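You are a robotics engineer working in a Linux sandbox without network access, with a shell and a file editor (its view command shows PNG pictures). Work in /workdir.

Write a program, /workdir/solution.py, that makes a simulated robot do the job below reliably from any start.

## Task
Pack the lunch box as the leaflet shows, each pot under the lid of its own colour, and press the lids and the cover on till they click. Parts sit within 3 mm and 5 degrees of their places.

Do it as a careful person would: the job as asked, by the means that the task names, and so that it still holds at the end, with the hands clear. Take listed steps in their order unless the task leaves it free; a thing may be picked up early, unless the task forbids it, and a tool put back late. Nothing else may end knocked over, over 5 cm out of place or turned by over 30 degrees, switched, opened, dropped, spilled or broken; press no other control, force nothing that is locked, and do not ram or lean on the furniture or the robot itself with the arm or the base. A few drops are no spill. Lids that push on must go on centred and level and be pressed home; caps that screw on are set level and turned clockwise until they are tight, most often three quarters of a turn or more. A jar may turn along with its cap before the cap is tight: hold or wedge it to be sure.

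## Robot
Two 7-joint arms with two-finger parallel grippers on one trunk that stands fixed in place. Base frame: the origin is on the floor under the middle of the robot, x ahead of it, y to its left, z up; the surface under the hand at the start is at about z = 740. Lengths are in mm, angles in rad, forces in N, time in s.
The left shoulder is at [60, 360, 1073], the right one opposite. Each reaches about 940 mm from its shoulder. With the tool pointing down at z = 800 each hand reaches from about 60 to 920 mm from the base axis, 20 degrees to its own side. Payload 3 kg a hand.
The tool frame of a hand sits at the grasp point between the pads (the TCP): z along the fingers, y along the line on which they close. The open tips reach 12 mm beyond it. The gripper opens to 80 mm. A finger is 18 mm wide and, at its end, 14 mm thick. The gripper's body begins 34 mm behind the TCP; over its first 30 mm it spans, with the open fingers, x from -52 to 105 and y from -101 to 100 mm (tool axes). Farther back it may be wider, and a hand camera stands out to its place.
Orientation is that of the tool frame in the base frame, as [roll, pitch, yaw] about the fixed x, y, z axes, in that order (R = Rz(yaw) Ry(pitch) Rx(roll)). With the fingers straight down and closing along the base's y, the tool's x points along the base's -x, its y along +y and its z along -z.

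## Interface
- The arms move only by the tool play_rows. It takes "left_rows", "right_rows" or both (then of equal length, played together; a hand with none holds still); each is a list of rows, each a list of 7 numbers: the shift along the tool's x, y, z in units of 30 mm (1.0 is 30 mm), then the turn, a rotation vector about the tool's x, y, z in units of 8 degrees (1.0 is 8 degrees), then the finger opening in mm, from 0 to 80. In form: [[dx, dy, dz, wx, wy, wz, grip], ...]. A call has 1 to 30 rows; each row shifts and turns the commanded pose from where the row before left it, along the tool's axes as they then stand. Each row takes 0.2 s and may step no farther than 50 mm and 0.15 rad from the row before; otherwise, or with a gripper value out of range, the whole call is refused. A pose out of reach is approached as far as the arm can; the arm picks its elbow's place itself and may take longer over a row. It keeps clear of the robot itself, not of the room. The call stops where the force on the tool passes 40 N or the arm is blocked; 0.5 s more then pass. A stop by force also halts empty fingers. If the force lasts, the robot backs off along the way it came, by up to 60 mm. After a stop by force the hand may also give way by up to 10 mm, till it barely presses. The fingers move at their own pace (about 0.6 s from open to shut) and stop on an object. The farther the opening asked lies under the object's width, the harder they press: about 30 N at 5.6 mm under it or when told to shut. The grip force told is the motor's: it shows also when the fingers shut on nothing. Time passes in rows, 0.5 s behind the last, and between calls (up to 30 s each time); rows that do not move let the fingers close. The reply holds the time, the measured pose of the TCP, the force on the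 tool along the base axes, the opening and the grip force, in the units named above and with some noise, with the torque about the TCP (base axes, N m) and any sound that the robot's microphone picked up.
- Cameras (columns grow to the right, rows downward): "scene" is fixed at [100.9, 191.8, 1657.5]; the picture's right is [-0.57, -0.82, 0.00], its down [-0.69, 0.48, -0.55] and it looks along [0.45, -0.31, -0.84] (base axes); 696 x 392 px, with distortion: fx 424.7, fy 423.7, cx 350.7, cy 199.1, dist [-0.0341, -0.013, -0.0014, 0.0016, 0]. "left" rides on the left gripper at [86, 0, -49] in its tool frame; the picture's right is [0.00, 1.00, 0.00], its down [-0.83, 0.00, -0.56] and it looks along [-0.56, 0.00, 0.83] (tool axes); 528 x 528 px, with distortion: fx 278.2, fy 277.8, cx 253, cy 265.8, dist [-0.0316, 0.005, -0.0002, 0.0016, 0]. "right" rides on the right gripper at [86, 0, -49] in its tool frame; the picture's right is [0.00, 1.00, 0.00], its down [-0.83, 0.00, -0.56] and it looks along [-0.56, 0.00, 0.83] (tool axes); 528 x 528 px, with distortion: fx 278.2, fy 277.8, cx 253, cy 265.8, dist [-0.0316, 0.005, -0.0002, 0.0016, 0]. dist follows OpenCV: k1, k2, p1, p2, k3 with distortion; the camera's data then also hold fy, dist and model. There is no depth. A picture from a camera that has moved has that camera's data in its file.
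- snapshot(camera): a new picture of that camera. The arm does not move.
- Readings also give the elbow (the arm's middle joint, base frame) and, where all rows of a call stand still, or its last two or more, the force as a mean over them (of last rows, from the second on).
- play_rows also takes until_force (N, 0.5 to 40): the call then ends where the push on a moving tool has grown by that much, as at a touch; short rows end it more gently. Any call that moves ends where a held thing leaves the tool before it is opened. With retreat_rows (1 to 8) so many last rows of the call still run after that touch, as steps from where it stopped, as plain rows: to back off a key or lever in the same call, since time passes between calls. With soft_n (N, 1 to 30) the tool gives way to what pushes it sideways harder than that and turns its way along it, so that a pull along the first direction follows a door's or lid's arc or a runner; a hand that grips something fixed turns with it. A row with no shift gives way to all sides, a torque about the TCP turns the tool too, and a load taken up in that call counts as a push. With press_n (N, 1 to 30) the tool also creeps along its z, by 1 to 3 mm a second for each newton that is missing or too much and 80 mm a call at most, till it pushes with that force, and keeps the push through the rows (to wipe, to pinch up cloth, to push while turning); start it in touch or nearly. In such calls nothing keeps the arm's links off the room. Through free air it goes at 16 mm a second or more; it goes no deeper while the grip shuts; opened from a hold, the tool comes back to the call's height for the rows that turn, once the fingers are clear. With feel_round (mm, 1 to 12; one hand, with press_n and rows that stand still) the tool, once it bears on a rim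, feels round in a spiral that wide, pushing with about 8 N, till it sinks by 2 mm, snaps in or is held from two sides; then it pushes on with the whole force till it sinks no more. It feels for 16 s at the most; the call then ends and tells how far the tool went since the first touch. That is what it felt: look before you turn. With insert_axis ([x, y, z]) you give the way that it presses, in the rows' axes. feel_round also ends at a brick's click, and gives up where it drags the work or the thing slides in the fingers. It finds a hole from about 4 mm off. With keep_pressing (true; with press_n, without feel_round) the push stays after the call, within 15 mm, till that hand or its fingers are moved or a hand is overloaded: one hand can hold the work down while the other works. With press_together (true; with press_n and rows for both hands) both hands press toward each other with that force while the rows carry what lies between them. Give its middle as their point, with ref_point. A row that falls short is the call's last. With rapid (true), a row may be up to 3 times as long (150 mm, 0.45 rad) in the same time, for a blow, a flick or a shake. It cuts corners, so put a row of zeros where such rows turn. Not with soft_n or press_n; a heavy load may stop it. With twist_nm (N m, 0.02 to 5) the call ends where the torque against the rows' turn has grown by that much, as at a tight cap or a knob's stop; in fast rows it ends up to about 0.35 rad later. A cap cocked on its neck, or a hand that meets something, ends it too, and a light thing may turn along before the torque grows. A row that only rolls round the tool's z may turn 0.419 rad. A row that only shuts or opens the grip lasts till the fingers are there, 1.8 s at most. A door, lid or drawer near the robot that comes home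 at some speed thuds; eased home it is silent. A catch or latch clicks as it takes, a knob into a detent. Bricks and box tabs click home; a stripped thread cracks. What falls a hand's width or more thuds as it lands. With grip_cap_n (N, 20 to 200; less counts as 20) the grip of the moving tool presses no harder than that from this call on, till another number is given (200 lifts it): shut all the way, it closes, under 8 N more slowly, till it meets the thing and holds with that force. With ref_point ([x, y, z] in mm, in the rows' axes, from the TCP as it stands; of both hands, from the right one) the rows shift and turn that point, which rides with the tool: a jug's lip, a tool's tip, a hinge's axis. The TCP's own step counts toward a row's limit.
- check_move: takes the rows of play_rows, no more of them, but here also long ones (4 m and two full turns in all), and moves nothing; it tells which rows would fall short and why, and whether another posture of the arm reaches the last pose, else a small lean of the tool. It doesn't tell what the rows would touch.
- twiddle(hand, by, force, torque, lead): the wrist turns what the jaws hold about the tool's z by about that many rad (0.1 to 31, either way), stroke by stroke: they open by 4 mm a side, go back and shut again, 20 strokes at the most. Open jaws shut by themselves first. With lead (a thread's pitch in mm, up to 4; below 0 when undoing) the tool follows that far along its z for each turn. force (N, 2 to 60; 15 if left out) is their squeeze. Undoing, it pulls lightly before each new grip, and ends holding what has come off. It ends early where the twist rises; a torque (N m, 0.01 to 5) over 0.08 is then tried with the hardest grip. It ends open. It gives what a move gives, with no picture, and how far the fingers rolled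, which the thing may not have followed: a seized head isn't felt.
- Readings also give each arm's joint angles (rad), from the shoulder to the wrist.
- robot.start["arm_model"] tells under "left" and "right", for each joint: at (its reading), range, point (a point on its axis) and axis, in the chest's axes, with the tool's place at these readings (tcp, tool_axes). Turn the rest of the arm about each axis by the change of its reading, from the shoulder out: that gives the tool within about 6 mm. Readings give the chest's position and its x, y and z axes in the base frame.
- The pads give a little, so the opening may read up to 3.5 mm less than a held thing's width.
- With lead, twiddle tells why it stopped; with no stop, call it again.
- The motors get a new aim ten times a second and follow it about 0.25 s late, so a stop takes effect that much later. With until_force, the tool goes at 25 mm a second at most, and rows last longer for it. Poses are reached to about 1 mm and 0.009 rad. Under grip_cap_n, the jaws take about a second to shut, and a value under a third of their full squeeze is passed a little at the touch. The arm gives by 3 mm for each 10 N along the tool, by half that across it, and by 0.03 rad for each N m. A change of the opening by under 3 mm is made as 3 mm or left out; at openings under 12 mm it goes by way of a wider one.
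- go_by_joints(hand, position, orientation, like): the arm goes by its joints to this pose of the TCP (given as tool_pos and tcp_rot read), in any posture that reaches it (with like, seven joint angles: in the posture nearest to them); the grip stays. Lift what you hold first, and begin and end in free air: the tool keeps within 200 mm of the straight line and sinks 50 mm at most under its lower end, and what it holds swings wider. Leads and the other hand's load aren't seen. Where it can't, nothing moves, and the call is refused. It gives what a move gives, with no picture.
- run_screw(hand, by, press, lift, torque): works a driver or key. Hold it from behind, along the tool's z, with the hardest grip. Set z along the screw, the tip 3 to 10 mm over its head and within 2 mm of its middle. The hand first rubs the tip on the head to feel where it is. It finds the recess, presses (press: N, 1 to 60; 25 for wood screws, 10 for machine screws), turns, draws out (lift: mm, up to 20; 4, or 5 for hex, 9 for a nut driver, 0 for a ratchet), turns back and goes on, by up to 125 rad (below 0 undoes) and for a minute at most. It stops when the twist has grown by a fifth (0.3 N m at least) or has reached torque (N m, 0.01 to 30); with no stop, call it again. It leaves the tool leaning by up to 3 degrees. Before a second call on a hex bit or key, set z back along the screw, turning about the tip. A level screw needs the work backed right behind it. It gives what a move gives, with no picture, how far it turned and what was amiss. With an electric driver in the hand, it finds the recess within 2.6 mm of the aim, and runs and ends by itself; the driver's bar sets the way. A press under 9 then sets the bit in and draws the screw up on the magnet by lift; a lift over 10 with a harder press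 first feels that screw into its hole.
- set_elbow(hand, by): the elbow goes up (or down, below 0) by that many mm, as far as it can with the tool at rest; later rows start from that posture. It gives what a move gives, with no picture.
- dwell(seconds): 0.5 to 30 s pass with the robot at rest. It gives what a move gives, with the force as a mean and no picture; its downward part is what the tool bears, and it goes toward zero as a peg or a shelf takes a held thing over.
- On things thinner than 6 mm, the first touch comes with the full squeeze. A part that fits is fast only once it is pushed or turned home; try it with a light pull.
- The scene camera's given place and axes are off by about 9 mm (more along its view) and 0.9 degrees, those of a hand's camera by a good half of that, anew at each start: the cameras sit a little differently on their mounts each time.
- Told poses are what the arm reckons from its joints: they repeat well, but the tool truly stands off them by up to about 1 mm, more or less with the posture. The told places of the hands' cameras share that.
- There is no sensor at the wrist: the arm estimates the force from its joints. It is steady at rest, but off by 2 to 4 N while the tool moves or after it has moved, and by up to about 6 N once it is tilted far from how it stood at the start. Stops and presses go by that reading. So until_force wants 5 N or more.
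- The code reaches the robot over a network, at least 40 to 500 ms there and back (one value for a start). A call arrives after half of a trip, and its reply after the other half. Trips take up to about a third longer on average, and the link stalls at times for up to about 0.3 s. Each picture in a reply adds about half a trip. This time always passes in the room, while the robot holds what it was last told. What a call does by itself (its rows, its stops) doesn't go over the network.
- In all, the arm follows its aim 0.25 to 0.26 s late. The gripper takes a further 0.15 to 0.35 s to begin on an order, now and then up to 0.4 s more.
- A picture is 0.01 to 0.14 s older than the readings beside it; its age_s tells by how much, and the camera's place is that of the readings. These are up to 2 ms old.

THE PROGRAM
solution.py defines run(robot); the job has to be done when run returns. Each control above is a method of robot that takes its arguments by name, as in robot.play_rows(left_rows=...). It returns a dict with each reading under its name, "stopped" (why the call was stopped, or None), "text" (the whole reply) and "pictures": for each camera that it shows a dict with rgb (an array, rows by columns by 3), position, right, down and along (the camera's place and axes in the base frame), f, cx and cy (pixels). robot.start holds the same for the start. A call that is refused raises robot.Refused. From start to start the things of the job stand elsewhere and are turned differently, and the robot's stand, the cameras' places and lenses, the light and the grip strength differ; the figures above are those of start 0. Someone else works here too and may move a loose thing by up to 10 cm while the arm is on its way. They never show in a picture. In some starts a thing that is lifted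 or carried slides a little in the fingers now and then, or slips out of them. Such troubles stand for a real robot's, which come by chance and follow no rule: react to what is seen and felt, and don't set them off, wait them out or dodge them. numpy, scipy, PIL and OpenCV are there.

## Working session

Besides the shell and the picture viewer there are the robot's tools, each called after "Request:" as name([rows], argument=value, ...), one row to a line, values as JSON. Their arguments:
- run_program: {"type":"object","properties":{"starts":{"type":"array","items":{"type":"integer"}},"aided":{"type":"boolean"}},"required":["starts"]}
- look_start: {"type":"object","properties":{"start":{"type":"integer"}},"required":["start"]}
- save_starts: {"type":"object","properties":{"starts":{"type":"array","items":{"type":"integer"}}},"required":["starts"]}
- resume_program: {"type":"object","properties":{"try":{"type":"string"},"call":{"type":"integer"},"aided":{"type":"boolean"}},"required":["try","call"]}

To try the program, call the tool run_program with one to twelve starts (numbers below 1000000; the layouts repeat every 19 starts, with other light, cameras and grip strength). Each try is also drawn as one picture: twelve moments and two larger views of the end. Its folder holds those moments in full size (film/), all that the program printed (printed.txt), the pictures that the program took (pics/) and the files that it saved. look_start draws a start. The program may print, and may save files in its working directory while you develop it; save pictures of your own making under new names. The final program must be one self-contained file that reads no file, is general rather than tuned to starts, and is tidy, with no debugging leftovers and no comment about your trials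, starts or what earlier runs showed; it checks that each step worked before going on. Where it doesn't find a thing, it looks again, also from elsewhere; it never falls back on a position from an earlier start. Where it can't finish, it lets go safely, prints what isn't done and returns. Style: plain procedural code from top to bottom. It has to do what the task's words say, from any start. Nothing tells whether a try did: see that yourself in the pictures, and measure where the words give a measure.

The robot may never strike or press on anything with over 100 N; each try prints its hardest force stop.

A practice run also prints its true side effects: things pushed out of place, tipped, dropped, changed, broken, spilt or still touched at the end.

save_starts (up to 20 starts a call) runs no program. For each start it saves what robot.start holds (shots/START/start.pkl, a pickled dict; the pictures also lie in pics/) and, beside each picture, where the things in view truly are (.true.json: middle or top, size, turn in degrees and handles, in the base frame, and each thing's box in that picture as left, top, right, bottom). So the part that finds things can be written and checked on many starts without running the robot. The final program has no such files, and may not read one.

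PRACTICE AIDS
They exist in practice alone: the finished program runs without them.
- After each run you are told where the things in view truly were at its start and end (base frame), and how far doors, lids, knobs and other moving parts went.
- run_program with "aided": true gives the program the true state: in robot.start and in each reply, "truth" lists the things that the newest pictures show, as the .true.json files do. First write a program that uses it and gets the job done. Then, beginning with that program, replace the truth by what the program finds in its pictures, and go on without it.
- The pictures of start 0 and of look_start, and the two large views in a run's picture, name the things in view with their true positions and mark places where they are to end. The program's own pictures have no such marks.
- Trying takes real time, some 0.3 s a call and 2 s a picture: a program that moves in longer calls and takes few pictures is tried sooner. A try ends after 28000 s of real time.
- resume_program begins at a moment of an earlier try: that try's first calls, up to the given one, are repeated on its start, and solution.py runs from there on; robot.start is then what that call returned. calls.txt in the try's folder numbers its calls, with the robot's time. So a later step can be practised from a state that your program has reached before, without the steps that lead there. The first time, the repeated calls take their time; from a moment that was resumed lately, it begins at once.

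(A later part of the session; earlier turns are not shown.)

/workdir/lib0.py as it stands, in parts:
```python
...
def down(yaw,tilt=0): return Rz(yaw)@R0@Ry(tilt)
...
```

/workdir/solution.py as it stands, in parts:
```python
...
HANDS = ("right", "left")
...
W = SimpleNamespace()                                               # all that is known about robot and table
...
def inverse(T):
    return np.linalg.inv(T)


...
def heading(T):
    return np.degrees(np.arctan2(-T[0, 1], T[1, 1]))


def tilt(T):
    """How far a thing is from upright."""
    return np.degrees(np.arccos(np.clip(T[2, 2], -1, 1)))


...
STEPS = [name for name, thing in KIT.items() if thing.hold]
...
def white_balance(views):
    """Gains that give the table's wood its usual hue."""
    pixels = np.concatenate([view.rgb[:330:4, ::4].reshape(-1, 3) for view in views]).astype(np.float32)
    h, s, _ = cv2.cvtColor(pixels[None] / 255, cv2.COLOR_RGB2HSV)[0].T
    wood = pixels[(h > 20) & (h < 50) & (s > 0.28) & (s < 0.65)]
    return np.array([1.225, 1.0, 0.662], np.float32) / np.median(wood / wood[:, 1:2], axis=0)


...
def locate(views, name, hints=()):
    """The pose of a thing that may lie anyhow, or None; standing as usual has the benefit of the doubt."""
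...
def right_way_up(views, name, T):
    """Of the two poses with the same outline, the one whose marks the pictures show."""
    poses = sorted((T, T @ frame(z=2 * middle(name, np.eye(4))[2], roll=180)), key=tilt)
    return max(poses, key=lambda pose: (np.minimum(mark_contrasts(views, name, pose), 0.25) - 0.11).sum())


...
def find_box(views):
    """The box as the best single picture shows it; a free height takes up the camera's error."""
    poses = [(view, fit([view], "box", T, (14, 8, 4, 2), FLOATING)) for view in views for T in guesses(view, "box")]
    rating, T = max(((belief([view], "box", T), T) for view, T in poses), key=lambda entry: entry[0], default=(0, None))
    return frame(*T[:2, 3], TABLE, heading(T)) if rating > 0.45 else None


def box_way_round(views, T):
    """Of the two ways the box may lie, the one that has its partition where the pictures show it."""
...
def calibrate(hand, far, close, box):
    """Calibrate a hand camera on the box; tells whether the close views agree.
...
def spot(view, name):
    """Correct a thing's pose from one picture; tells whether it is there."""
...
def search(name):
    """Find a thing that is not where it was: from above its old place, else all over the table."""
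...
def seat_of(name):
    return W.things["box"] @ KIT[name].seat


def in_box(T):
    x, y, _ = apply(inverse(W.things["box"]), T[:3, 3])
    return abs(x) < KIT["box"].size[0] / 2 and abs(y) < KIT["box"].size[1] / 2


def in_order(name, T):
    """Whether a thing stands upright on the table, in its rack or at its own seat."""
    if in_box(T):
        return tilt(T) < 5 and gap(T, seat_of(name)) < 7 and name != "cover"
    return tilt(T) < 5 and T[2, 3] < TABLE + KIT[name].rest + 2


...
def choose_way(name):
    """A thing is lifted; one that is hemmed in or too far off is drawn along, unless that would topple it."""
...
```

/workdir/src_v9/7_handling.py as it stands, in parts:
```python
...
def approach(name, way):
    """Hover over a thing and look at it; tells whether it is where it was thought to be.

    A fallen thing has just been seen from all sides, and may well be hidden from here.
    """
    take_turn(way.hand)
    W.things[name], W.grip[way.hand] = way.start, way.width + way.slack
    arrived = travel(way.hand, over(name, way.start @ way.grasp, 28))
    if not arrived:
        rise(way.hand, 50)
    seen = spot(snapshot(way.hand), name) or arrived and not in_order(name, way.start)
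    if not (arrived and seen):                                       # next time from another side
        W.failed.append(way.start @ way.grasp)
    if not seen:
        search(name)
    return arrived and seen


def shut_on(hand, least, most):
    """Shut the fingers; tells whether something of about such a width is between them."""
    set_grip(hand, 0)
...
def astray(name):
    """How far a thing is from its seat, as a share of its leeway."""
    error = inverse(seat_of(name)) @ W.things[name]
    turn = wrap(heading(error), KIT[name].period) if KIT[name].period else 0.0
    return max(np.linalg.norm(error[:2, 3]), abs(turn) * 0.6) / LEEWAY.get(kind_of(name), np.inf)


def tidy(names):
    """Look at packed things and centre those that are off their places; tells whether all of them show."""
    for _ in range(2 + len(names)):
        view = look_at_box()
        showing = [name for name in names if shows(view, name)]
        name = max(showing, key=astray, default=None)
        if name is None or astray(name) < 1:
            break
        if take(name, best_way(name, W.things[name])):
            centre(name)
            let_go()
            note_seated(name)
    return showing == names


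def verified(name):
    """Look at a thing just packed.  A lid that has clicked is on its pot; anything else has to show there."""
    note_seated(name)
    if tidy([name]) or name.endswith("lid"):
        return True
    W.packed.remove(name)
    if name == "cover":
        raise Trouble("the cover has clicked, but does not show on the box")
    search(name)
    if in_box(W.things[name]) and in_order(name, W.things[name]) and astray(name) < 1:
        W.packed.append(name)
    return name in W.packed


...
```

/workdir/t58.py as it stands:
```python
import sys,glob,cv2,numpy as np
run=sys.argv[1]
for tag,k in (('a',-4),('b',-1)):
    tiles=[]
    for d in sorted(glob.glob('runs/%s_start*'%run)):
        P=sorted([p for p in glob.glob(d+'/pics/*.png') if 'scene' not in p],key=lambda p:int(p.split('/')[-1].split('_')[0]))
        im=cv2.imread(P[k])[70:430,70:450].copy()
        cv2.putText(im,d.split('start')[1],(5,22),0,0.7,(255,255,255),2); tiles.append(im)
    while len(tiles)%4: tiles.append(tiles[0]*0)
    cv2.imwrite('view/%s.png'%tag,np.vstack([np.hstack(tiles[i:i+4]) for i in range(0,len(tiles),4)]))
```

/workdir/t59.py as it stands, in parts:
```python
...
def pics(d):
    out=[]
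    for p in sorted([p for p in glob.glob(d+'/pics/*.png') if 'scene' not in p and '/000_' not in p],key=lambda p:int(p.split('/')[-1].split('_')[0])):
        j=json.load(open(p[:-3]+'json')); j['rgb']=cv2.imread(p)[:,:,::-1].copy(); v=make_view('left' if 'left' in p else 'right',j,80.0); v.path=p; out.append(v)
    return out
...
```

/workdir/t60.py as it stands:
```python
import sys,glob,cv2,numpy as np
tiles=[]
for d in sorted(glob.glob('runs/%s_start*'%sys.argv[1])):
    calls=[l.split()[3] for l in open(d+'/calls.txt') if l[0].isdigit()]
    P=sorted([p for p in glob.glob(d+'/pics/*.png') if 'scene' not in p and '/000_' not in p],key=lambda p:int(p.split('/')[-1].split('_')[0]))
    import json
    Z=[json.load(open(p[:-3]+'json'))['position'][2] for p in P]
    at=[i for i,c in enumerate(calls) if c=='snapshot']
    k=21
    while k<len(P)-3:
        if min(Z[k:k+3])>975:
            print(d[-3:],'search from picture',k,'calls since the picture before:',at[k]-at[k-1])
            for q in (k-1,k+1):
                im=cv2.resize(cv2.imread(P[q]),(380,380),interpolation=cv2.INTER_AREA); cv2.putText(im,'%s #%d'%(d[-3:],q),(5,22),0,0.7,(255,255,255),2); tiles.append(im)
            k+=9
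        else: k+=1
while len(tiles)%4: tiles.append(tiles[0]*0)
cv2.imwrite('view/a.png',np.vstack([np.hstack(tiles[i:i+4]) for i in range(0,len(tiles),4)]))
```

```bash
cd /workdir && python3 - <<'EOF'
p='src/7_handling.py'
s=open(p).read()
s=s.replace('''def tidy(names):
''','''def lies_in_place(name):
    """Whether a thing was last seen upright at its own seat and all the way down."""
    T = W.things[name]
    return in_box(T) and in_order(name, T) and astray(name) < 1 and T[2, 3] < seat_of(name)[2, 3] + 6


def tidy(names):
''')
s=s.replace('''    if in_box(W.things[name]) and in_order(name, W.things[name]) and astray(name) < 1:
        W.packed.append(name)
''','''    if lies_in_place(name):
        W.packed.append(name)
''')
s=s.replace('''        search(name)
    way = choose_way(name)
''','''        search(name)
    if name == "ice pack" and lies_in_place(name):                   # it has slid in; no finger fits beside it there
        W.packed.append(name)
        return
    way = choose_way(name)
''')
open(p,'w').write(s)
EOF
diff src_v9/7_handling.py src/7_handling.py; cat > t69.py <<'EOF'
from t59 import *
d='runs/039_start197'
V=pics(d); W.things={}; W.packed=[]; W.held=None; W.mount={h:np.eye(4) for h in HANDS}
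far=V[:9]; close={'right':V[9:15],'left':V[15:21]}
W.balance={h:white_balance([v for v in far if v.hand==h]) for h in HANDS}
box=find_box(far); W.things['box']=box
assert all(calibrate(h,[v for v in far if v.hand==h],close[h],box) for h in HANDS)
W.things['box']=box_way_round(V[9:21],W.things['box'])
W.packed=STEPS[:10]
for n in W.packed: W.things[n]=seat_of(n)
V[73].opening=46; print(spot(V[71],'box'))
for a in (74,89,101):
    W.things.pop('ice pack',None)
    T=locate(V[a:a+3],'ice pack',[seat_of('ice pack')]); T=locate(V[a+3:a+9],'ice pack',[T]); T=right_way_up(V[a+3:a+9],'ice pack',T)
    W.things['ice pack']=T; e=inverse(seat_of('ice pack'))@T
    print(e[:3,3],tilt(T),heading(e),lies_in_place('ice pack'))
EOF
python3 t69.py; ./mk.sh final; python3 lint.py; wc -l solution.py
```

```text
291a292,297
> def lies_in_place(name):
>     """Whether a thing was last seen upright at its own seat and all the way down."""
>     T = W.things[name]
>     return in_box(T) and in_order(name, T) and astray(name) < 1 and T[2, 3] < seat_of(name)[2, 3] + 6
> 
> 
316c322
<     if in_box(W.things[name]) and in_order(name, W.things[name]) and astray(name) < 1:
---
>     if lies_in_place(name):
326a333,335
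>     if name == "ice pack" and lies_in_place(name):                   # it has slid in; no finger fits beside it there
>         W.packed.append(name)
>         return
True
[-0.57  1.25  0.31] 0.0 179.65956596023932 True
[-2.21  2.02  0.24] 0.0 -0.20524899277283135 True
[-3.31  1.77 -0.19] 0.0 -0.3364530133265163 True
unused ['run']
long []
1713 solution.py
```

Request:
run_program(starts=[197,206,207,208,209,210,211,212,213,214,215,216])

```text
start 197: the program ran to its end; ended at 886 s after 503 calls; force stops 0; side effects: none; picture: runs/041_start197/film.png
truly, at the start (base frame, mm): lunch box middle [694.0, -88.0, 753.0], turned 174.0 degrees; white divider middle [570.0, -330.0, 760.0], turned -75.0 degrees; orange divider middle [611.0, -320.0, 760.0], turned -75.0 degrees; red pot middle [545.0, -74.0, 761.0], turned 3.0 degrees; yellow pot middle [432.0, 122.0, 761.0], turned -50.0 degrees; green pot middle [613.0, 177.0, 761.0], turned 71.0 degrees; blue pot middle [403.0, -56.0, 761.0], turned 129.0 degrees; ice pack middle [590.0, -463.0, 757.0], turned -67.0 degrees; picnic spoon middle [479.0, -187.0, 746.0], turned -130.0 degrees; red lid middle [731.0, 72.0, 746.0], turned -157.0 degrees; yellow lid middle [850.0, 165.0, 746.0], turned 12.0 degrees; green lid middle [826.0, 62.0, 746.0], turned 55.0 degrees; blue lid middle [581.0, 59.0, 746.0], turned -43.0 degrees; lunch box cover middle [764.0, -304.0, 768.0], turned -90.0 degrees; slotted block middle [591.0, -325.0, 746.0], turned -75.0 degrees; crank grip middle [700.0, 233.0, 758.0], turned -90.0 degrees
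truly, at the end (base frame, mm): lunch box middle [696.0, -87.0, 753.0], turned 175.0 degrees; orange divider middle [722.0, -90.0, 760.0], turned -95.0 degrees; red pot middle [753.0, -124.0, 765.0], turned -33.0 degrees; yellow pot middle [686.0, -118.0, 765.0], turned -102.0 degrees; red lid middle [753.0, -124.0, 783.0], turned 131.0 degrees; yellow lid middle [686.0, -118.0, 783.0], turned -67.0 degrees; green lid middle [758.0, -61.0, 783.0], turned -74.0 degrees; lunch box cover middle [696.0, -87.0, 787.0], turned 175.0 degrees; napkin middle [473.0, -649.0, 759.0], its own corners [[562.0, -609.0, 741.0], [558.0, -707.0, 744.0], [455.0, -742.0, 741.0], [416.0, -538.0, 743.0]], 25% lying open; thumb nut middle [580.0, 410.0, 746.0], turned -90.0 degrees; thumb nut middle [580.0, 352.0, 746.0], turned -90.0 degrees; bearing bush middle [637.0, 410.0, 749.0], turned -90.0 degrees; grinding cone middle [580.0, 285.0, 753.0], turned -90.0 degrees; mill case middle [740.0, 535.0, 825.0], turned -90.0 degrees; slotted block middle [591.0, -325.0, 746.0], turned -75.0 degrees

start 206: the program ran to its end; ended at 799 s after 488 calls; force stops 0; side effects: none; picture: runs/041_start206/film.png
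truly, at the start (base frame, mm): lunch box middle [630.0, -230.0, 753.0], turned -90.0 degrees; white divider middle [487.0, -438.0, 760.0], turned -86.0 degrees; orange divider middle [529.0, -435.0, 760.0], turned -86.0 degrees; red pot middle [372.0, -148.0, 761.0], turned 153.0 degrees; yellow pot middle [640.0, -47.0, 761.0], turned 26.0 degrees; green pot middle [465.0, -277.0, 761.0], turned -11.0 degrees; blue pot middle [480.0, -167.0, 761.0], turned 46.0 degrees; ice pack middle [612.0, -454.0, 757.0], turned 7.0 degrees; picnic spoon middle [395.0, -576.0, 746.0], turned -70.0 degrees; red lid middle [699.0, 60.0, 746.0], turned -33.0 degrees; yellow lid middle [750.0, -267.0, 746.0], turned -163.0 degrees; green lid middle [533.0, 9.0, 746.0], turned -167.0 degrees; blue lid middle [812.0, 46.0, 746.0], turned -57.0 degrees; lunch box cover middle [732.0, -458.0, 768.0], turned -90.0 degrees; crank grip middle [650.0, 133.0, 758.0], turned -90.0 degrees; dome nut middle [592.0, 185.0, 751.0], turned -90.0 degrees
truly, at the end (base frame, mm): lunch box middle [632.0, -230.0, 753.0], turned -90.0 degrees; white divider middle [632.0, -203.0, 760.0], turned -90.0 degrees; orange divider middle [633.0, -203.0, 760.0], turned 180.0 degrees; red pot middle [663.0, -170.0, 765.0], turned 115.0 degrees; yellow pot middle [663.0, -236.0, 765.0], turned -5.0 degrees; blue pot middle [601.0, -237.0, 765.0], turned 19.0 degrees; ice pack middle [631.0, -294.0, 761.0], turned -90.0 degrees; picnic spoon middle [630.0, -295.0, 779.0], turned -91.0 degrees; red lid middle [663.0, -170.0, 783.0], turned -74.0 degrees; yellow lid middle [663.0, -236.0, 783.0], turned -117.0 degrees; green lid middle [601.0, -170.0, 783.0], turned 150.0 degrees; blue lid middle [601.0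, -237.0, 783.0], turned -157.0 degrees; lunch box cover middle [632.0, -230.0, 787.0], turned -90.0 degrees; napkin middle [423.0, -749.0, 759.0], its own corners [[512.0, -709.0, 741.0], [508.0, -807.0, 744.0], [405.0, -842.0, 741.0], [366.0, -638.0, 743.0]], 25% lying open; slotted block middle [508.0, -437.0, 746.0], turned -86.0 degrees; mill case middle [690.0, 435.0, 825.0], turned -90.0 degrees

start 207: the program ran to its end; ended at 902 s after 455 calls; force stops 0; side effects: none; picture: runs/041_start207/film.png
truly, at the start (base frame, mm): lunch box middle [686.0, -180.0, 753.0], turned -76.0 degrees; white divider middle [477.0, -362.0, 760.0], turned -87.0 degrees; orange divider middle [519.0, -359.0, 760.0], turned -87.0 degrees; red pot middle [428.0, -117.0, 761.0], turned -77.0 degrees; yellow pot middle [517.0, -123.0, 761.0], turned 179.0 degrees; green pot middle [532.0, 94.0, 761.0], turned -95.0 degrees; blue pot middle [459.0, 10.0, 761.0], turned 124.0 degrees; ice pack middle [604.0, -375.0, 757.0], turned -2.0 degrees; picnic spoon middle [495.0, -490.0, 746.0], turned 79.0 degrees; red lid middle [573.0, 2.0, 746.0], turned 13.0 degrees; yellow lid middle [733.0, -12.0, 746.0], turned -81.0 degrees; green lid middle [489.0, -230.0, 746.0], turned -139.0 degrees; blue lid middle [656.0, 94.0, 746.0], turned 62.0 degrees; lunch box cover middle [737.0, -409.0, 768.0], turned -84.0 degrees; slotted block middle [498.0, -360.0, 746.0], turned -87.0 degrees; crank grip middle [650.0, 183.0, 758.0], turned -90.0 degrees
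truly, at the end (base frame, mm): lunch box middle [686.0, -179.0, 753.0], turned -76.0 degrees; white divider middle [680.0, -153.0, 760.0], turned -76.0 degrees; orange divider middle [680.0, -153.0, 760.0], turned -166.0 degrees; red pot middle [702.0, -114.0, 765.0], turned -78.0 degrees; yellow pot middle [717.0, -178.0, 765.0], turned 170.0 degrees; green pot middle [642.0, -129.0, 765.0], turned -124.0 degrees; blue pot middle [657.0, -193.0, 765.0], turned 92.0 degrees; ice pack middle [701.0, -242.0, 761.0], turned -76.0 degrees; picnic spoon middle [702.0, -243.0, 779.0], turned -76.0 degrees; red lid middle [702.0, -114.0, 783.0], turned -15.0 degrees; yellow lid middle [717.0, -178.0, 783.0], turned -88.0 degrees; green lid middle [642.0, -129.0, 783.0], turned -134.0 degrees; blue lid middle [657.0, -193.0, 783.0], turned 33.0 degrees; lunch box cover middle [686.0, -179.0, 787.0], turned -76.0 degrees; napkin middle [423.0, -699.0, 759.0], its own corners [[512.0, -659.0, 741.0], [508.0, -757.0, 744.0], [405.0, -792.0, 741.0], [366.0, -588.0, 743.0]], 25% lying open; thumb nut middle [530.0, 360.0, 746.0], turned -90.0 degrees

start 208: the program ran to its end; ended at 832 s after 457 calls; force stops 0; side effects: none; picture: runs/041_start208/film.png
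truly, at the start (base frame, mm): lunch box middle [661.0, -173.0, 753.0], turned -84.0 degrees; white divider middle [552.0, -366.0, 760.0], turned -96.0 degrees; orange divider middle [594.0, -371.0, 760.0], turned -96.0 degrees; red pot middle [615.0, -21.0, 761.0], turned 148.0 degrees; yellow pot middle [450.0, 48.0, 761.0], turned 17.0 degrees; green pot middle [798.0, 91.0, 761.0], turned 173.0 degrees; blue pot middle [465.0, -73.0, 761.0], turned 38.0 degrees; ice pack middle [480.0, -206.0, 757.0], turned 14.0 degrees; picnic spoon middle [446.0, -446.0, 746.0], turned 82.0 degrees; red lid middle [719.0, 5.0, 746.0], turned 12.0 degrees; yellow lid middle [790.0, -230.0, 746.0], turned -69.0 degrees; green lid middle [899.0, 140.0, 746.0], turned 58.0 degrees; blue lid middle [544.0, 160.0, 746.0], turned -47.0 degrees; lunch box cover middle [740.0, -409.0, 768.0], turned -104.0 degrees; grinding cone middle [580.0, 235.0, 753.0], turned -90.0 degrees; dome nut middle [642.0, 235.0, 751.0], turned -90.0 degrees
truly, at the end (base frame, mm): lunch box middle [662.0, -173.0, 753.0], turned -85.0 degrees; white divider middle [660.0, -146.0, 760.0], turned -85.0 degrees; orange divider middle [660.0, -146.0, 760.0], turned -174.0 degrees; yellow pot middle [694.0, -176.0, 765.0], turned -27.0 degrees; green pot middle [625.0, -117.0, 765.0], turned -163.0 degrees; blue pot middle [631.0, -183.0, 765.0], turned 3.0 degrees; ice pack middle [667.0, -238.0, 761.0], turned -85.0 degrees; picnic spoon middle [668.0, -238.0, 779.0], turned -85.0 degrees; red lid middle [686.0, -111.0, 783.0], turned -7.0 degrees; yellow lid middle [694.0, -176.0, 783.0], turned -40.0 degrees; green lid middle [625.0, -117.0, 783.0], turned 144.0 degrees; blue lid middle [631.0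, -183.0, 783.0], turned -86.0 degrees; lunch box cover middle [662.0, -173.0, 787.0], turned -85.0 degrees; napkin middle [473.0, -699.0, 759.0], its own corners [[562.0, -659.0, 741.0], [558.0, -757.0, 744.0], [455.0, -792.0, 741.0], [416.0, -588.0, 743.0]], 25% lying open; thumb nut middle [580.0, 360.0, 746.0], turned -90.0 degrees; slotted block middle [573.0, -369.0, 746.0], turned -96.0 degrees

start 209: the program ran to its end; ended at 908 s after 472 calls; force stops 0; side effects: none; picture: runs/041_start209/film.png
truly, at the start (base frame, mm): lunch box middle [697.0, -232.0, 753.0], turned 141.0 degrees; white divider middle [535.0, -443.0, 760.0], turned -88.0 degrees; orange divider middle [577.0, -441.0, 760.0], turned -88.0 degrees; red pot middle [384.0, -26.0, 761.0], turned 131.0 degrees; yellow pot middle [732.0, 50.0, 761.0], turned -23.0 degrees; green pot middle [359.0, -182.0, 761.0], turned 39.0 degrees; blue pot middle [525.0, -192.0, 761.0], turned 1.0 degrees; ice pack middle [426.0, -282.0, 757.0], turned 63.0 degrees; picnic spoon middle [589.0, -551.0, 746.0], turned -93.0 degrees; red lid middle [553.0, 69.0, 746.0], turned -36.0 degrees; yellow lid middle [526.0, -83.0, 746.0], turned -23.0 degrees; green lid middle [672.0, -72.0, 746.0], turned -96.0 degrees; blue lid middle [818.0, 42.0, 746.0], turned -61.0 degrees; lunch box cover middle [730.0, -470.0, 768.0], turned -89.0 degrees; crank grip middle [650.0, 133.0, 758.0], turned -90.0 degrees; dome nut middle [592.0, 185.0, 751.0], turned -90.0 degrees
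truly, at the end (base frame, mm): lunch box middle [698.0, -232.0, 753.0], turned 141.0 degrees; white divider middle [719.0, -249.0, 760.0], turned -39.0 degrees; orange divider middle [719.0, -249.0, 760.0], turned -129.0 degrees; red pot middle [724.0, -294.0, 765.0], turned 45.0 degrees; yellow pot middle [673.0, -252.0, 765.0], turned 2.0 degrees; blue pot middle [714.0, -204.0, 765.0], turned 38.0 degrees; ice pack middle [648.0, -191.0, 761.0], turned 141.0 degrees; picnic spoon middle [648.0, -190.0, 779.0], turned 141.0 degrees; red lid middle [724.0, -294.0, 783.0], turned -29.0 degrees; yellow lid middle [673.0, -252.0, 783.0], turned -3.0 degrees; green lid middle [763.0, -246.0, 783.0], turned -160.0 degrees; blue lid middle [714.0, -204.0, 783.0], turned -93.0 degrees; lunch box cover middle [698.0, -232.0, 787.0], turned -39.0 degrees; napkin middle [423.0, -749.0, 759.0], its own corners [[512.0, -709.0, 741.0], [508.0, -807.0, 744.0], [405.0, -842.0, 741.0], [366.0, -638.0, 743.0]], 25% lying open; slotted block middle [556.0, -442.0, 746.0], turned -88.0 degrees; thumb nut middle [530.0, 310.0, 746.0], turned -90.0 degrees

start 210: the program ran to its end; ended at 832 s after 489 calls; force stops 0; side effects: none; picture: runs/041_start210/film.png
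truly, at the start (base frame, mm): lunch box middle [691.0, -109.0, 753.0], turned 164.0 degrees; white divider middle [477.0, -349.0, 760.0], turned -101.0 degrees; orange divider middle [518.0, -357.0, 760.0], turned -101.0 degrees; red pot middle [391.0, -181.0, 761.0], turned 17.0 degrees; yellow pot middle [693.0, 48.0, 761.0], turned 165.0 degrees; green pot middle [494.0, -135.0, 761.0], turned -71.0 degrees; blue pot middle [581.0, 192.0, 761.0], turned -176.0 degrees; ice pack middle [623.0, -339.0, 757.0], turned -3.0 degrees; picnic spoon middle [579.0, -492.0, 746.0], turned -1.0 degrees; red lid middle [351.0, 174.0, 746.0], turned -11.0 degrees; yellow lid middle [735.0, 160.0, 746.0], turned -123.0 degrees; green lid middle [364.0, -96.0, 746.0], turned -96.0 degrees; blue lid middle [895.0, 144.0, 746.0], turned 101.0 degrees; lunch box cover middle [746.0, -317.0, 768.0], turned -93.0 degrees; dome nut middle [592.0, 285.0, 751.0], turned -90.0 degrees; grinding cone middle [530.0, 285.0, 753.0], turned -90.0 degrees
truly, at the end (base frame, mm): lunch box middle [692.0, -109.0, 753.0], turned 165.0 degrees; orange divider middle [718.0, -116.0, 760.0], turned -105.0 degrees; red pot middle [741.0, -154.0, 765.0], turned -27.0 degrees; yellow pot middle [677.0, -137.0, 765.0], turned 124.0 degrees; red lid middle [741.0, -154.0, 783.0], turned -87.0 degrees; yellow lid middle [677.0, -137.0, 783.0], turned 176.0 degrees; green lid middle [756.0, -95.0, 783.0], turned -149.0 degrees; blue lid middle [694.0, -77.0, 783.0], turned -5.0 degrees; lunch box cover middle [692.0, -109.0, 787.0], turned 165.0 degrees; napkin middle [423.0, -649.0, 759.0], its own corners [[512.0, -609.0, 741.0], [508.0, -707.0, 744.0], [405.0, -742.0, 741.0], [366.0, -538.0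, 743.0]], 25% lying open; bearing bush middle [587.0, 410.0, 749.0], turned -90.0 degrees; slotted block middle [497.0, -353.0, 746.0], turned -101.0 degrees; mill case middle [690.0, 535.0, 825.0], turned -90.0 degrees; pillar middle [659.0, 400.0, 781.0], turned -90.0 degrees; pillar middle [715.0, 400.0, 781.0], turned -90.0 degrees

start 211: the program ran to its end; ended at 868 s after 448 calls; force stops 0; side effects: none; picture: runs/041_start211/film.png
truly, at the start (base frame, mm): lunch box middle [680.0, -80.0, 753.0], turned -90.0 degrees; white divider middle [556.0, -273.0, 760.0], turned -89.0 degrees; orange divider middle [598.0, -273.0, 760.0], turned -89.0 degrees; red pot middle [452.0, 95.0, 761.0], turned -22.0 degrees; yellow pot middle [568.0, -5.0, 761.0], turned -11.0 degrees; green pot middle [552.0, 89.0, 761.0], turned -124.0 degrees; blue pot middle [554.0, 179.0, 761.0], turned -62.0 degrees; ice pack middle [457.0, -171.0, 757.0], turned 121.0 degrees; picnic spoon middle [445.0, -341.0, 746.0], turned 174.0 degrees; red lid middle [803.0, 47.0, 746.0], turned 130.0 degrees; yellow lid middle [805.0, 210.0, 746.0], turned -119.0 degrees; green lid middle [710.0, 133.0, 746.0], turned -37.0 degrees; blue lid middle [808.0, -131.0, 746.0], turned -113.0 degrees; lunch box cover middle [741.0, -359.0, 768.0], turned -63.0 degrees; crank grip middle [700.0, 283.0, 758.0], turned -90.0 degrees; grinding cone middle [580.0, 335.0, 753.0], turned -90.0 degrees
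truly, at the end (base frame, mm): lunch box middle [681.0, -80.0, 753.0], turned -90.0 degrees; white divider middle [681.0, -53.0, 760.0], turned -90.0 degrees; orange divider middle [682.0, -53.0, 760.0], turned 180.0 degrees; red pot middle [711.0, -21.0, 765.0], turned -63.0 degrees; yellow pot middle [712.0, -86.0, 765.0], turned -43.0 degrees; blue pot middle [650.0, -86.0, 765.0], turned -112.0 degrees; ice pack middle [682.0, -145.0, 761.0], turned 90.0 degrees; picnic spoon middle [681.0, -145.0, 779.0], turned -90.0 degrees; red lid middle [711.0, -21.0, 783.0], turned 10.0 degrees; yellow lid middle [712.0, -86.0, 783.0], turned -110.0 degrees; green lid middle [650.0, -20.0, 783.0], turned -22.0 degrees; blue lid middle [650.0, -86.0, 783.0], turned -80.0 degrees; lunch box cover middle [681.0, -80.0, 787.0], turned -90.0 degrees; napkin middle [473.0, -599.0, 759.0], its own corners [[562.0, -559.0, 741.0], [558.0, -657.0, 744.0], [455.0, -692.0, 741.0], [416.0, -488.0, 743.0]], 25% lying open; thumb nut middle [580.0, 460.0, 746.0], turned -90.0 degrees; thumb nut middle [580.0, 402.0, 746.0], turned -90.0 degrees

start 212: the program ran to its end; ended at 969 s after 495 calls; force stops 0; side effects: none; picture: runs/041_start212/film.png
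truly, at the start (base frame, mm): lunch box middle [557.0, -141.0, 753.0], turned 164.0 degrees; white divider middle [460.0, -342.0, 760.0], turned -89.0 degrees; orange divider middle [502.0, -341.0, 760.0], turned -89.0 degrees; red pot middle [370.0, -95.0, 761.0], turned 22.0 degrees; yellow pot middle [470.0, 190.0, 761.0], turned 7.0 degrees; green pot middle [599.0, 32.0, 761.0], turned 62.0 degrees; blue pot middle [584.0, 190.0, 761.0], turned -27.0 degrees; ice pack middle [732.0, -133.0, 757.0], turned 177.0 degrees; picnic spoon middle [519.0, -474.0, 746.0], turned -115.0 degrees; red lid middle [754.0, 166.0, 746.0], turned -45.0 degrees; yellow lid middle [731.0, 72.0, 746.0], turned -167.0 degrees; green lid middle [449.0, 41.0, 746.0], turned -56.0 degrees; blue lid middle [899.0, 179.0, 746.0], turned 154.0 degrees; lunch box cover middle [741.0, -357.0, 768.0], turned -91.0 degrees; pillar middle [659.0, 400.0, 781.0], turned -90.0 degrees; dome nut middle [592.0, 285.0, 751.0], turned -90.0 degrees
truly, at the end (base frame, mm): lunch box middle [559.0, -141.0, 753.0], turned 164.0 degrees; white divider middle [584.0, -149.0, 760.0], turned 164.0 degrees; orange divider middle [584.0, -148.0, 760.0], turned -106.0 degrees; red pot middle [607.0, -187.0, 765.0], turned -31.0 degrees; yellow pot middle [544.0, -170.0, 765.0], turned -72.0 degrees; ice pack middle [494.0, -123.0, 761.0], turned 164.0 degrees; picnic spoon middle [496.0, -123.0, 779.0], turned 164.0 degrees; red lid middle [607.0, -187.0, 783.0], turned -50.0 degrees; yellow lid middle [544.0, -170.0, 783.0], turned 177.0 degrees; green lid middle [623.0, -128.0, 783.0], turned -116.0 degrees; blue lid middle [561.0, -110.0, 783.0], turned 28.0 degrees; lunch box cover middle [559.0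, -141.0, 787.0], turned 164.0 degrees; napkin middle [423.0, -649.0, 759.0], its own corners [[512.0, -609.0, 741.0], [508.0, -707.0, 744.0], [405.0, -742.0, 741.0], [366.0, -538.0, 743.0]], 25% lying open; thumb nut middle [530.0, 410.0, 746.0], turned -90.0 degrees; bearing bush middle [587.0, 410.0, 749.0], turned -90.0 degrees; thumb nut middle [530.0, 352.0, 746.0], turned -90.0 degrees

start 213: the program ran to its end; ended at 992 s after 543 calls; force stops 0; side effects: none; picture: runs/041_start213/film.png
truly, at the start (base frame, mm): lunch box middle [435.0, -89.0, 753.0], turned 14.0 degrees; white divider middle [474.0, -298.0, 760.0], turned -91.0 degrees; orange divider middle [516.0, -299.0, 760.0], turned -91.0 degrees; red pot middle [524.0, 180.0, 761.0], turned 84.0 degrees; yellow pot middle [758.0, 37.0, 761.0], turned 7.0 degrees; green pot middle [659.0, -7.0, 761.0], turned -21.0 degrees; blue pot middle [487.0, 68.0, 761.0], turned 103.0 degrees; ice pack middle [602.0, -314.0, 757.0], turned -4.0 degrees; picnic spoon middle [591.0, -113.0, 746.0], turned -174.0 degrees; red lid middle [614.0, 191.0, 746.0], turned 34.0 degrees; yellow lid middle [777.0, 251.0, 746.0], turned 91.0 degrees; green lid middle [652.0, 94.0, 746.0], turned 36.0 degrees; blue lid middle [729.0, -134.0, 746.0], turned -106.0 degrees; lunch box cover middle [718.0, -321.0, 768.0], turned -89.0 degrees; grinding cone middle [530.0, 335.0, 753.0], turned -90.0 degrees; dome nut middle [592.0, 335.0, 751.0], turned -90.0 degrees
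truly, at the end (base frame, mm): lunch box middle [436.0, -89.0, 753.0], turned 14.0 degrees; white divider middle [410.0, -95.0, 760.0], turned -166.0 degrees; orange divider middle [410.0, -95.0, 760.0], turned -76.0 degrees; red pot middle [371.0, -73.0, 765.0], turned 44.0 degrees; yellow pot middle [435.0, -57.0, 765.0], turned -84.0 degrees; green pot middle [385.0, -133.0, 765.0], turned -42.0 degrees; blue pot middle [449.0, -118.0, 765.0], turned 69.0 degrees; ice pack middle [499.0, -74.0, 761.0], turned 14.0 degrees; picnic spoon middle [499.0, -73.0, 779.0], turned 14.0 degrees; red lid middle [371.0, -73.0, 783.0], turned -56.0 degrees; yellow lid middle [435.0, -57.0, 783.0], turned -121.0 degrees; green lid middle [385.0, -133.0, 783.0], turned -22.0 degrees; blue lid middle [449.0, -118.0, 783.0], turned -112.0 degrees; lunch box cover middle [436.0, -89.0, 787.0], turned -166.0 degrees; napkin middle [423.0, -599.0, 759.0], its own corners [[512.0, -559.0, 741.0], [508.0, -657.0, 744.0], [405.0, -692.0, 741.0], [366.0, -488.0, 743.0]], 25% lying open; bearing bush middle [587.0, 460.0, 749.0], turned -90.0 degrees

start 214: the program ran to its end; ended at 839 s after 483 calls; force stops 0; side effects: none; picture: runs/041_start214/film.png
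truly, at the start (base frame, mm): lunch box middle [677.0, -13.0, 753.0], turned -92.0 degrees; white divider middle [549.0, -208.0, 760.0], turned -94.0 degrees; orange divider middle [591.0, -211.0, 760.0], turned -94.0 degrees; red pot middle [673.0, 191.0, 761.0], turned 31.0 degrees; yellow pot middle [513.0, -61.0, 761.0], turned -10.0 degrees; green pot middle [809.0, -81.0, 761.0], turned 43.0 degrees; blue pot middle [473.0, 174.0, 761.0], turned -61.0 degrees; ice pack middle [649.0, -241.0, 757.0], turned 0.0 degrees; picnic spoon middle [427.0, -203.0, 746.0], turned -79.0 degrees; red lid middle [575.0, 194.0, 746.0], turned -143.0 degrees; yellow lid middle [800.0, 100.0, 746.0], turned 66.0 degrees; green lid middle [500.0, 69.0, 746.0], turned -80.0 degrees; blue lid middle [876.0, 287.0, 746.0], turned -112.0 degrees; lunch box cover middle [769.0, -262.0, 768.0], turned -97.0 degrees; slotted block middle [570.0, -210.0, 746.0], turned -94.0 degrees; grinding cone middle [580.0, 385.0, 753.0], turned -90.0 degrees
truly, at the end (base frame, mm): lunch box middle [679.0, -13.0, 753.0], turned -92.0 degrees; blue lid middle [647.0, -19.0, 783.0], turned -101.0 degrees; lunch box cover middle [679.0, -13.0, 787.0], turned -92.0 degrees; napkin middle [473.0, -549.0, 759.0], its own corners [[562.0, -509.0, 741.0], [558.0, -607.0, 744.0], [455.0, -642.0, 741.0], [416.0, -438.0, 743.0]], 25% lying open; thumb nut middle [580.0, 510.0, 746.0], turned -90.0 degrees; red slat middle [410.0, -870.0, 746.0], turned -92.0 degrees; red slat middle [470.0, -870.0, 746.0], turned -89.0 degrees; red slat middle [530.0, -870.0, 746.0], turned -86.0 degrees

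start 215: the program ran to its end; ended at 1000 s after 535 calls; force stops 0; side effects: none; picture: runs/041_start215/film.png
truly, at the start (base frame, mm): lunch box middle [630.0, -30.0, 753.0], turned -90.0 degrees; white divider middle [486.0, -237.0, 760.0], turned -94.0 degrees; orange divider middle [528.0, -240.0, 760.0], turned -94.0 degrees; red pot middle [713.0, 133.0, 761.0], turned 7.0 degrees; yellow pot middle [495.0, 181.0, 761.0], turned -84.0 degrees; green pot middle [442.0, -101.0, 761.0], turned -15.0 degrees; blue pot middle [508.0, 64.0, 761.0], turned -140.0 degrees; ice pack middle [327.0, -214.0, 757.0], turned -118.0 degrees; picnic spoon middle [457.0, -380.0, 746.0], turned -72.0 degrees; red lid middle [582.0, 227.0, 746.0], turned 7.0 degrees; yellow lid middle [761.0, -55.0, 746.0], turned -42.0 degrees; green lid middle [607.0, 129.0, 746.0], turned 22.0 degrees; blue lid middle [833.0, 289.0, 746.0], turned 175.0 degrees; lunch box cover middle [685.0, -261.0, 768.0], turned -78.0 degrees; grinding cone middle [530.0, 385.0, 753.0], turned -90.0 degrees; dome nut middle [592.0, 385.0, 751.0], turned -90.0 degrees
truly, at the end (base frame, mm): lunch box middle [631.0, -30.0, 753.0], turned -90.0 degrees; white divider middle [632.0, -3.0, 760.0], turned -90.0 degrees; orange divider middle [632.0, -3.0, 760.0], turned -180.0 degrees; red pot middle [663.0, 29.0, 765.0], turned 20.0 degrees; yellow pot middle [661.0, -36.0, 765.0], turned -132.0 degrees; blue pot middle [601.0, -36.0, 765.0], turned -178.0 degrees; red lid middle [663.0, 29.0, 783.0], turned 27.0 degrees; yellow lid middle [661.0, -36.0, 783.0], turned -11.0 degrees; green lid middle [601.0, 29.0, 783.0], turned -22.0 degrees; blue lid middle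 [601.0, -36.0, 783.0], turned 144.0 degrees; lunch box cover middle [631.0, -30.0, 787.0], turned -90.0 degrees; napkin middle [423.0, -549.0, 759.0], its own corners [[512.0, -509.0, 741.0], [508.0, -607.0, 744.0], [405.0, -642.0, 741.0], [366.0, -438.0, 743.0]], 25% lying open; red slat middle [360.0, -870.0, 746.0], turned -92.0 degrees; red slat middle [420.0, -870.0, 746.0], turned -89.0 degrees; red slat middle [480.0, -870.0, 746.0], turned -86.0 degrees

start 216: the program ran to its end; ended at 1004 s after 575 calls; force stops 0; side effects: none; picture: runs/041_start216/film.png
truly, at the start (base frame, mm): lunch box middle [694.0, -88.0, 753.0], turned 174.0 degrees; white divider middle [570.0, -330.0, 760.0], turned -75.0 degrees; orange divider middle [611.0, -320.0, 760.0], turned -75.0 degrees; red pot middle [545.0, -74.0, 761.0], turned 3.0 degrees; yellow pot middle [432.0, 122.0, 761.0], turned -50.0 degrees; green pot middle [613.0, 177.0, 761.0], turned 71.0 degrees; blue pot middle [403.0, -56.0, 761.0], turned 129.0 degrees; ice pack middle [590.0, -463.0, 757.0], turned -67.0 degrees; picnic spoon middle [479.0, -187.0, 746.0], turned -130.0 degrees; red lid middle [731.0, 72.0, 746.0], turned -157.0 degrees; yellow lid middle [850.0, 165.0, 746.0], turned 12.0 degrees; green lid middle [826.0, 62.0, 746.0], turned 55.0 degrees; blue lid middle [581.0, 59.0, 746.0], turned -43.0 degrees; lunch box cover middle [764.0, -304.0, 768.0], turned -90.0 degrees; grinding cone middle [580.0, 285.0, 753.0], turned -90.0 degrees; dome nut middle [642.0, 285.0, 751.0], turned -90.0 degrees
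truly, at the end (base frame, mm): lunch box middle [696.0, -88.0, 753.0], turned 174.0 degrees; orange divider middle [722.0, -91.0, 760.0], turned -96.0 degrees; red pot middle [752.0, -124.0, 765.0], turned -28.0 degrees; yellow pot middle [686.0, -119.0, 765.0], turned -112.0 degrees; red lid middle [752.0, -124.0, 783.0], turned 125.0 degrees; yellow lid middle [686.0, -119.0, 783.0], turned -85.0 degrees; green lid middle [757.0, -63.0, 783.0], turned -41.0 degrees; lunch box cover middle [696.0, -88.0, 787.0], turned 174.0 degrees; napkin middle [473.0, -649.0, 759.0], its own corners [[562.0, -609.0, 741.0], [558.0, -707.0, 744.0], [455.0, -742.0, 741.0], [416.0, -538.0, 743.0]], 25% lying open; thumb nut middle [580.0, 410.0, 746.0], turned -90.0 degrees; thumb nut middle [580.0, 352.0, 746.0], turned -90.0 degrees; bearing bush middle [637.0, 410.0, 749.0], turned -90.0 degrees; copper spacer middle [637.0, 352.0, 744.0], turned -90.0 degrees; grinding cone middle [580.0, 285.0, 753.0], turned -90.0 degrees; pillar middle [709.0, 400.0, 781.0], turned -90.0 degrees; mill case middle [740.0, 535.0, 825.0], turned -90.0 degrees
```

```bash
cd /workdir && cp solution.py solution_final_v3.py; cat runs/041_start*/printed.txt | head; python3 t59.py 041; python3 t58.py 041; cp view/a.png view/c.png; python3 t60.py 041
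```

```text
197 True red 0.8 (0.99) yellow 0.1 (0.99) green 0.7 (0.87) blue 0.7 (0.91) ice 0.1/0.3° (0.92) spoon 0.3/0.1° (0.99)
206 True red 0.8 (0.96) yellow 0.8 (0.92) green 0.9 (0.93) blue 0.6 (0.93) ice 0.5/-0.0° (0.98) spoon 0.9/-0.2° (0.98)
207 True red 0.6 (0.98) yellow 0.9 (1.00) green 0.8 (0.91) blue 0.6 (1.00) ice 0.2/0.1° (0.97) spoon 0.5/0.3° (0.99)
208 True red 1.3 (1.00) yellow 0.6 (0.95) green 0.5 (0.94) blue 0.7 (0.97) ice 1.0/-0.4° (0.91) spoon 0.6/-0.2° (0.99)
209 True red 0.7 (0.94) yellow 0.9 (0.99) green 0.6 (0.94) blue 1.2 (0.90) ice 0.1/0.1° (0.95) spoon 0.3/0.2° (0.99)
210 True red 0.5 (0.89) yellow 1.2 (1.00) green 1.3 (0.88) blue 0.7 (0.93) ice 1.8/0.2° (0.94) spoon 1.3/-0.0° (0.99)
211 True red 0.4 (0.93) yellow 1.0 (0.94) green 0.8 (0.86) blue 0.7 (0.90) ice 1.6/0.2° (1.00) spoon 0.6/0.1° (0.98)
212 True red 1.3 (0.88) yellow 0.8 (0.97) green 0.8 (0.85) blue 0.3 (0.90) ice 1.8/0.2° (0.90) spoon 0.7/-0.4° (0.97)
213 True red 0.2 (0.98) yellow 0.0 (1.00) green 0.5 (0.95) blue 1.3 (0.89) ice 0.7/-0.4° (0.97) spoon 1.3/-0.1° (0.97)
214 True red 0.7 (0.87) yellow 0.9 (0.95) green 0.4 (0.93) blue 1.4 (0.92) ice 0.3/-0.0° (0.97) spoon 0.7/-0.6° (0.99)
215 True red 0.7 (0.87) yellow 1.1 (0.99) green 0.5 (0.94) blue 0.3 (0.97) ice 0.8/-0.3° (0.96) spoon 0.2/0.2° (0.99)
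216 True red 0.7 (0.87) yellow 0.7 (0.92) green 0.4 (0.75) blue 0.6 (0.87) ice 1.3/0.1° (0.99) spoon 1.5/0.2° (0.97)
212 search from picture 37 calls since the picture before: 3
213 search from picture 40 calls since the picture before: 3
215 search from picture 46 calls since the picture before: 3
216 search from picture 50 calls since the picture before: 3
```

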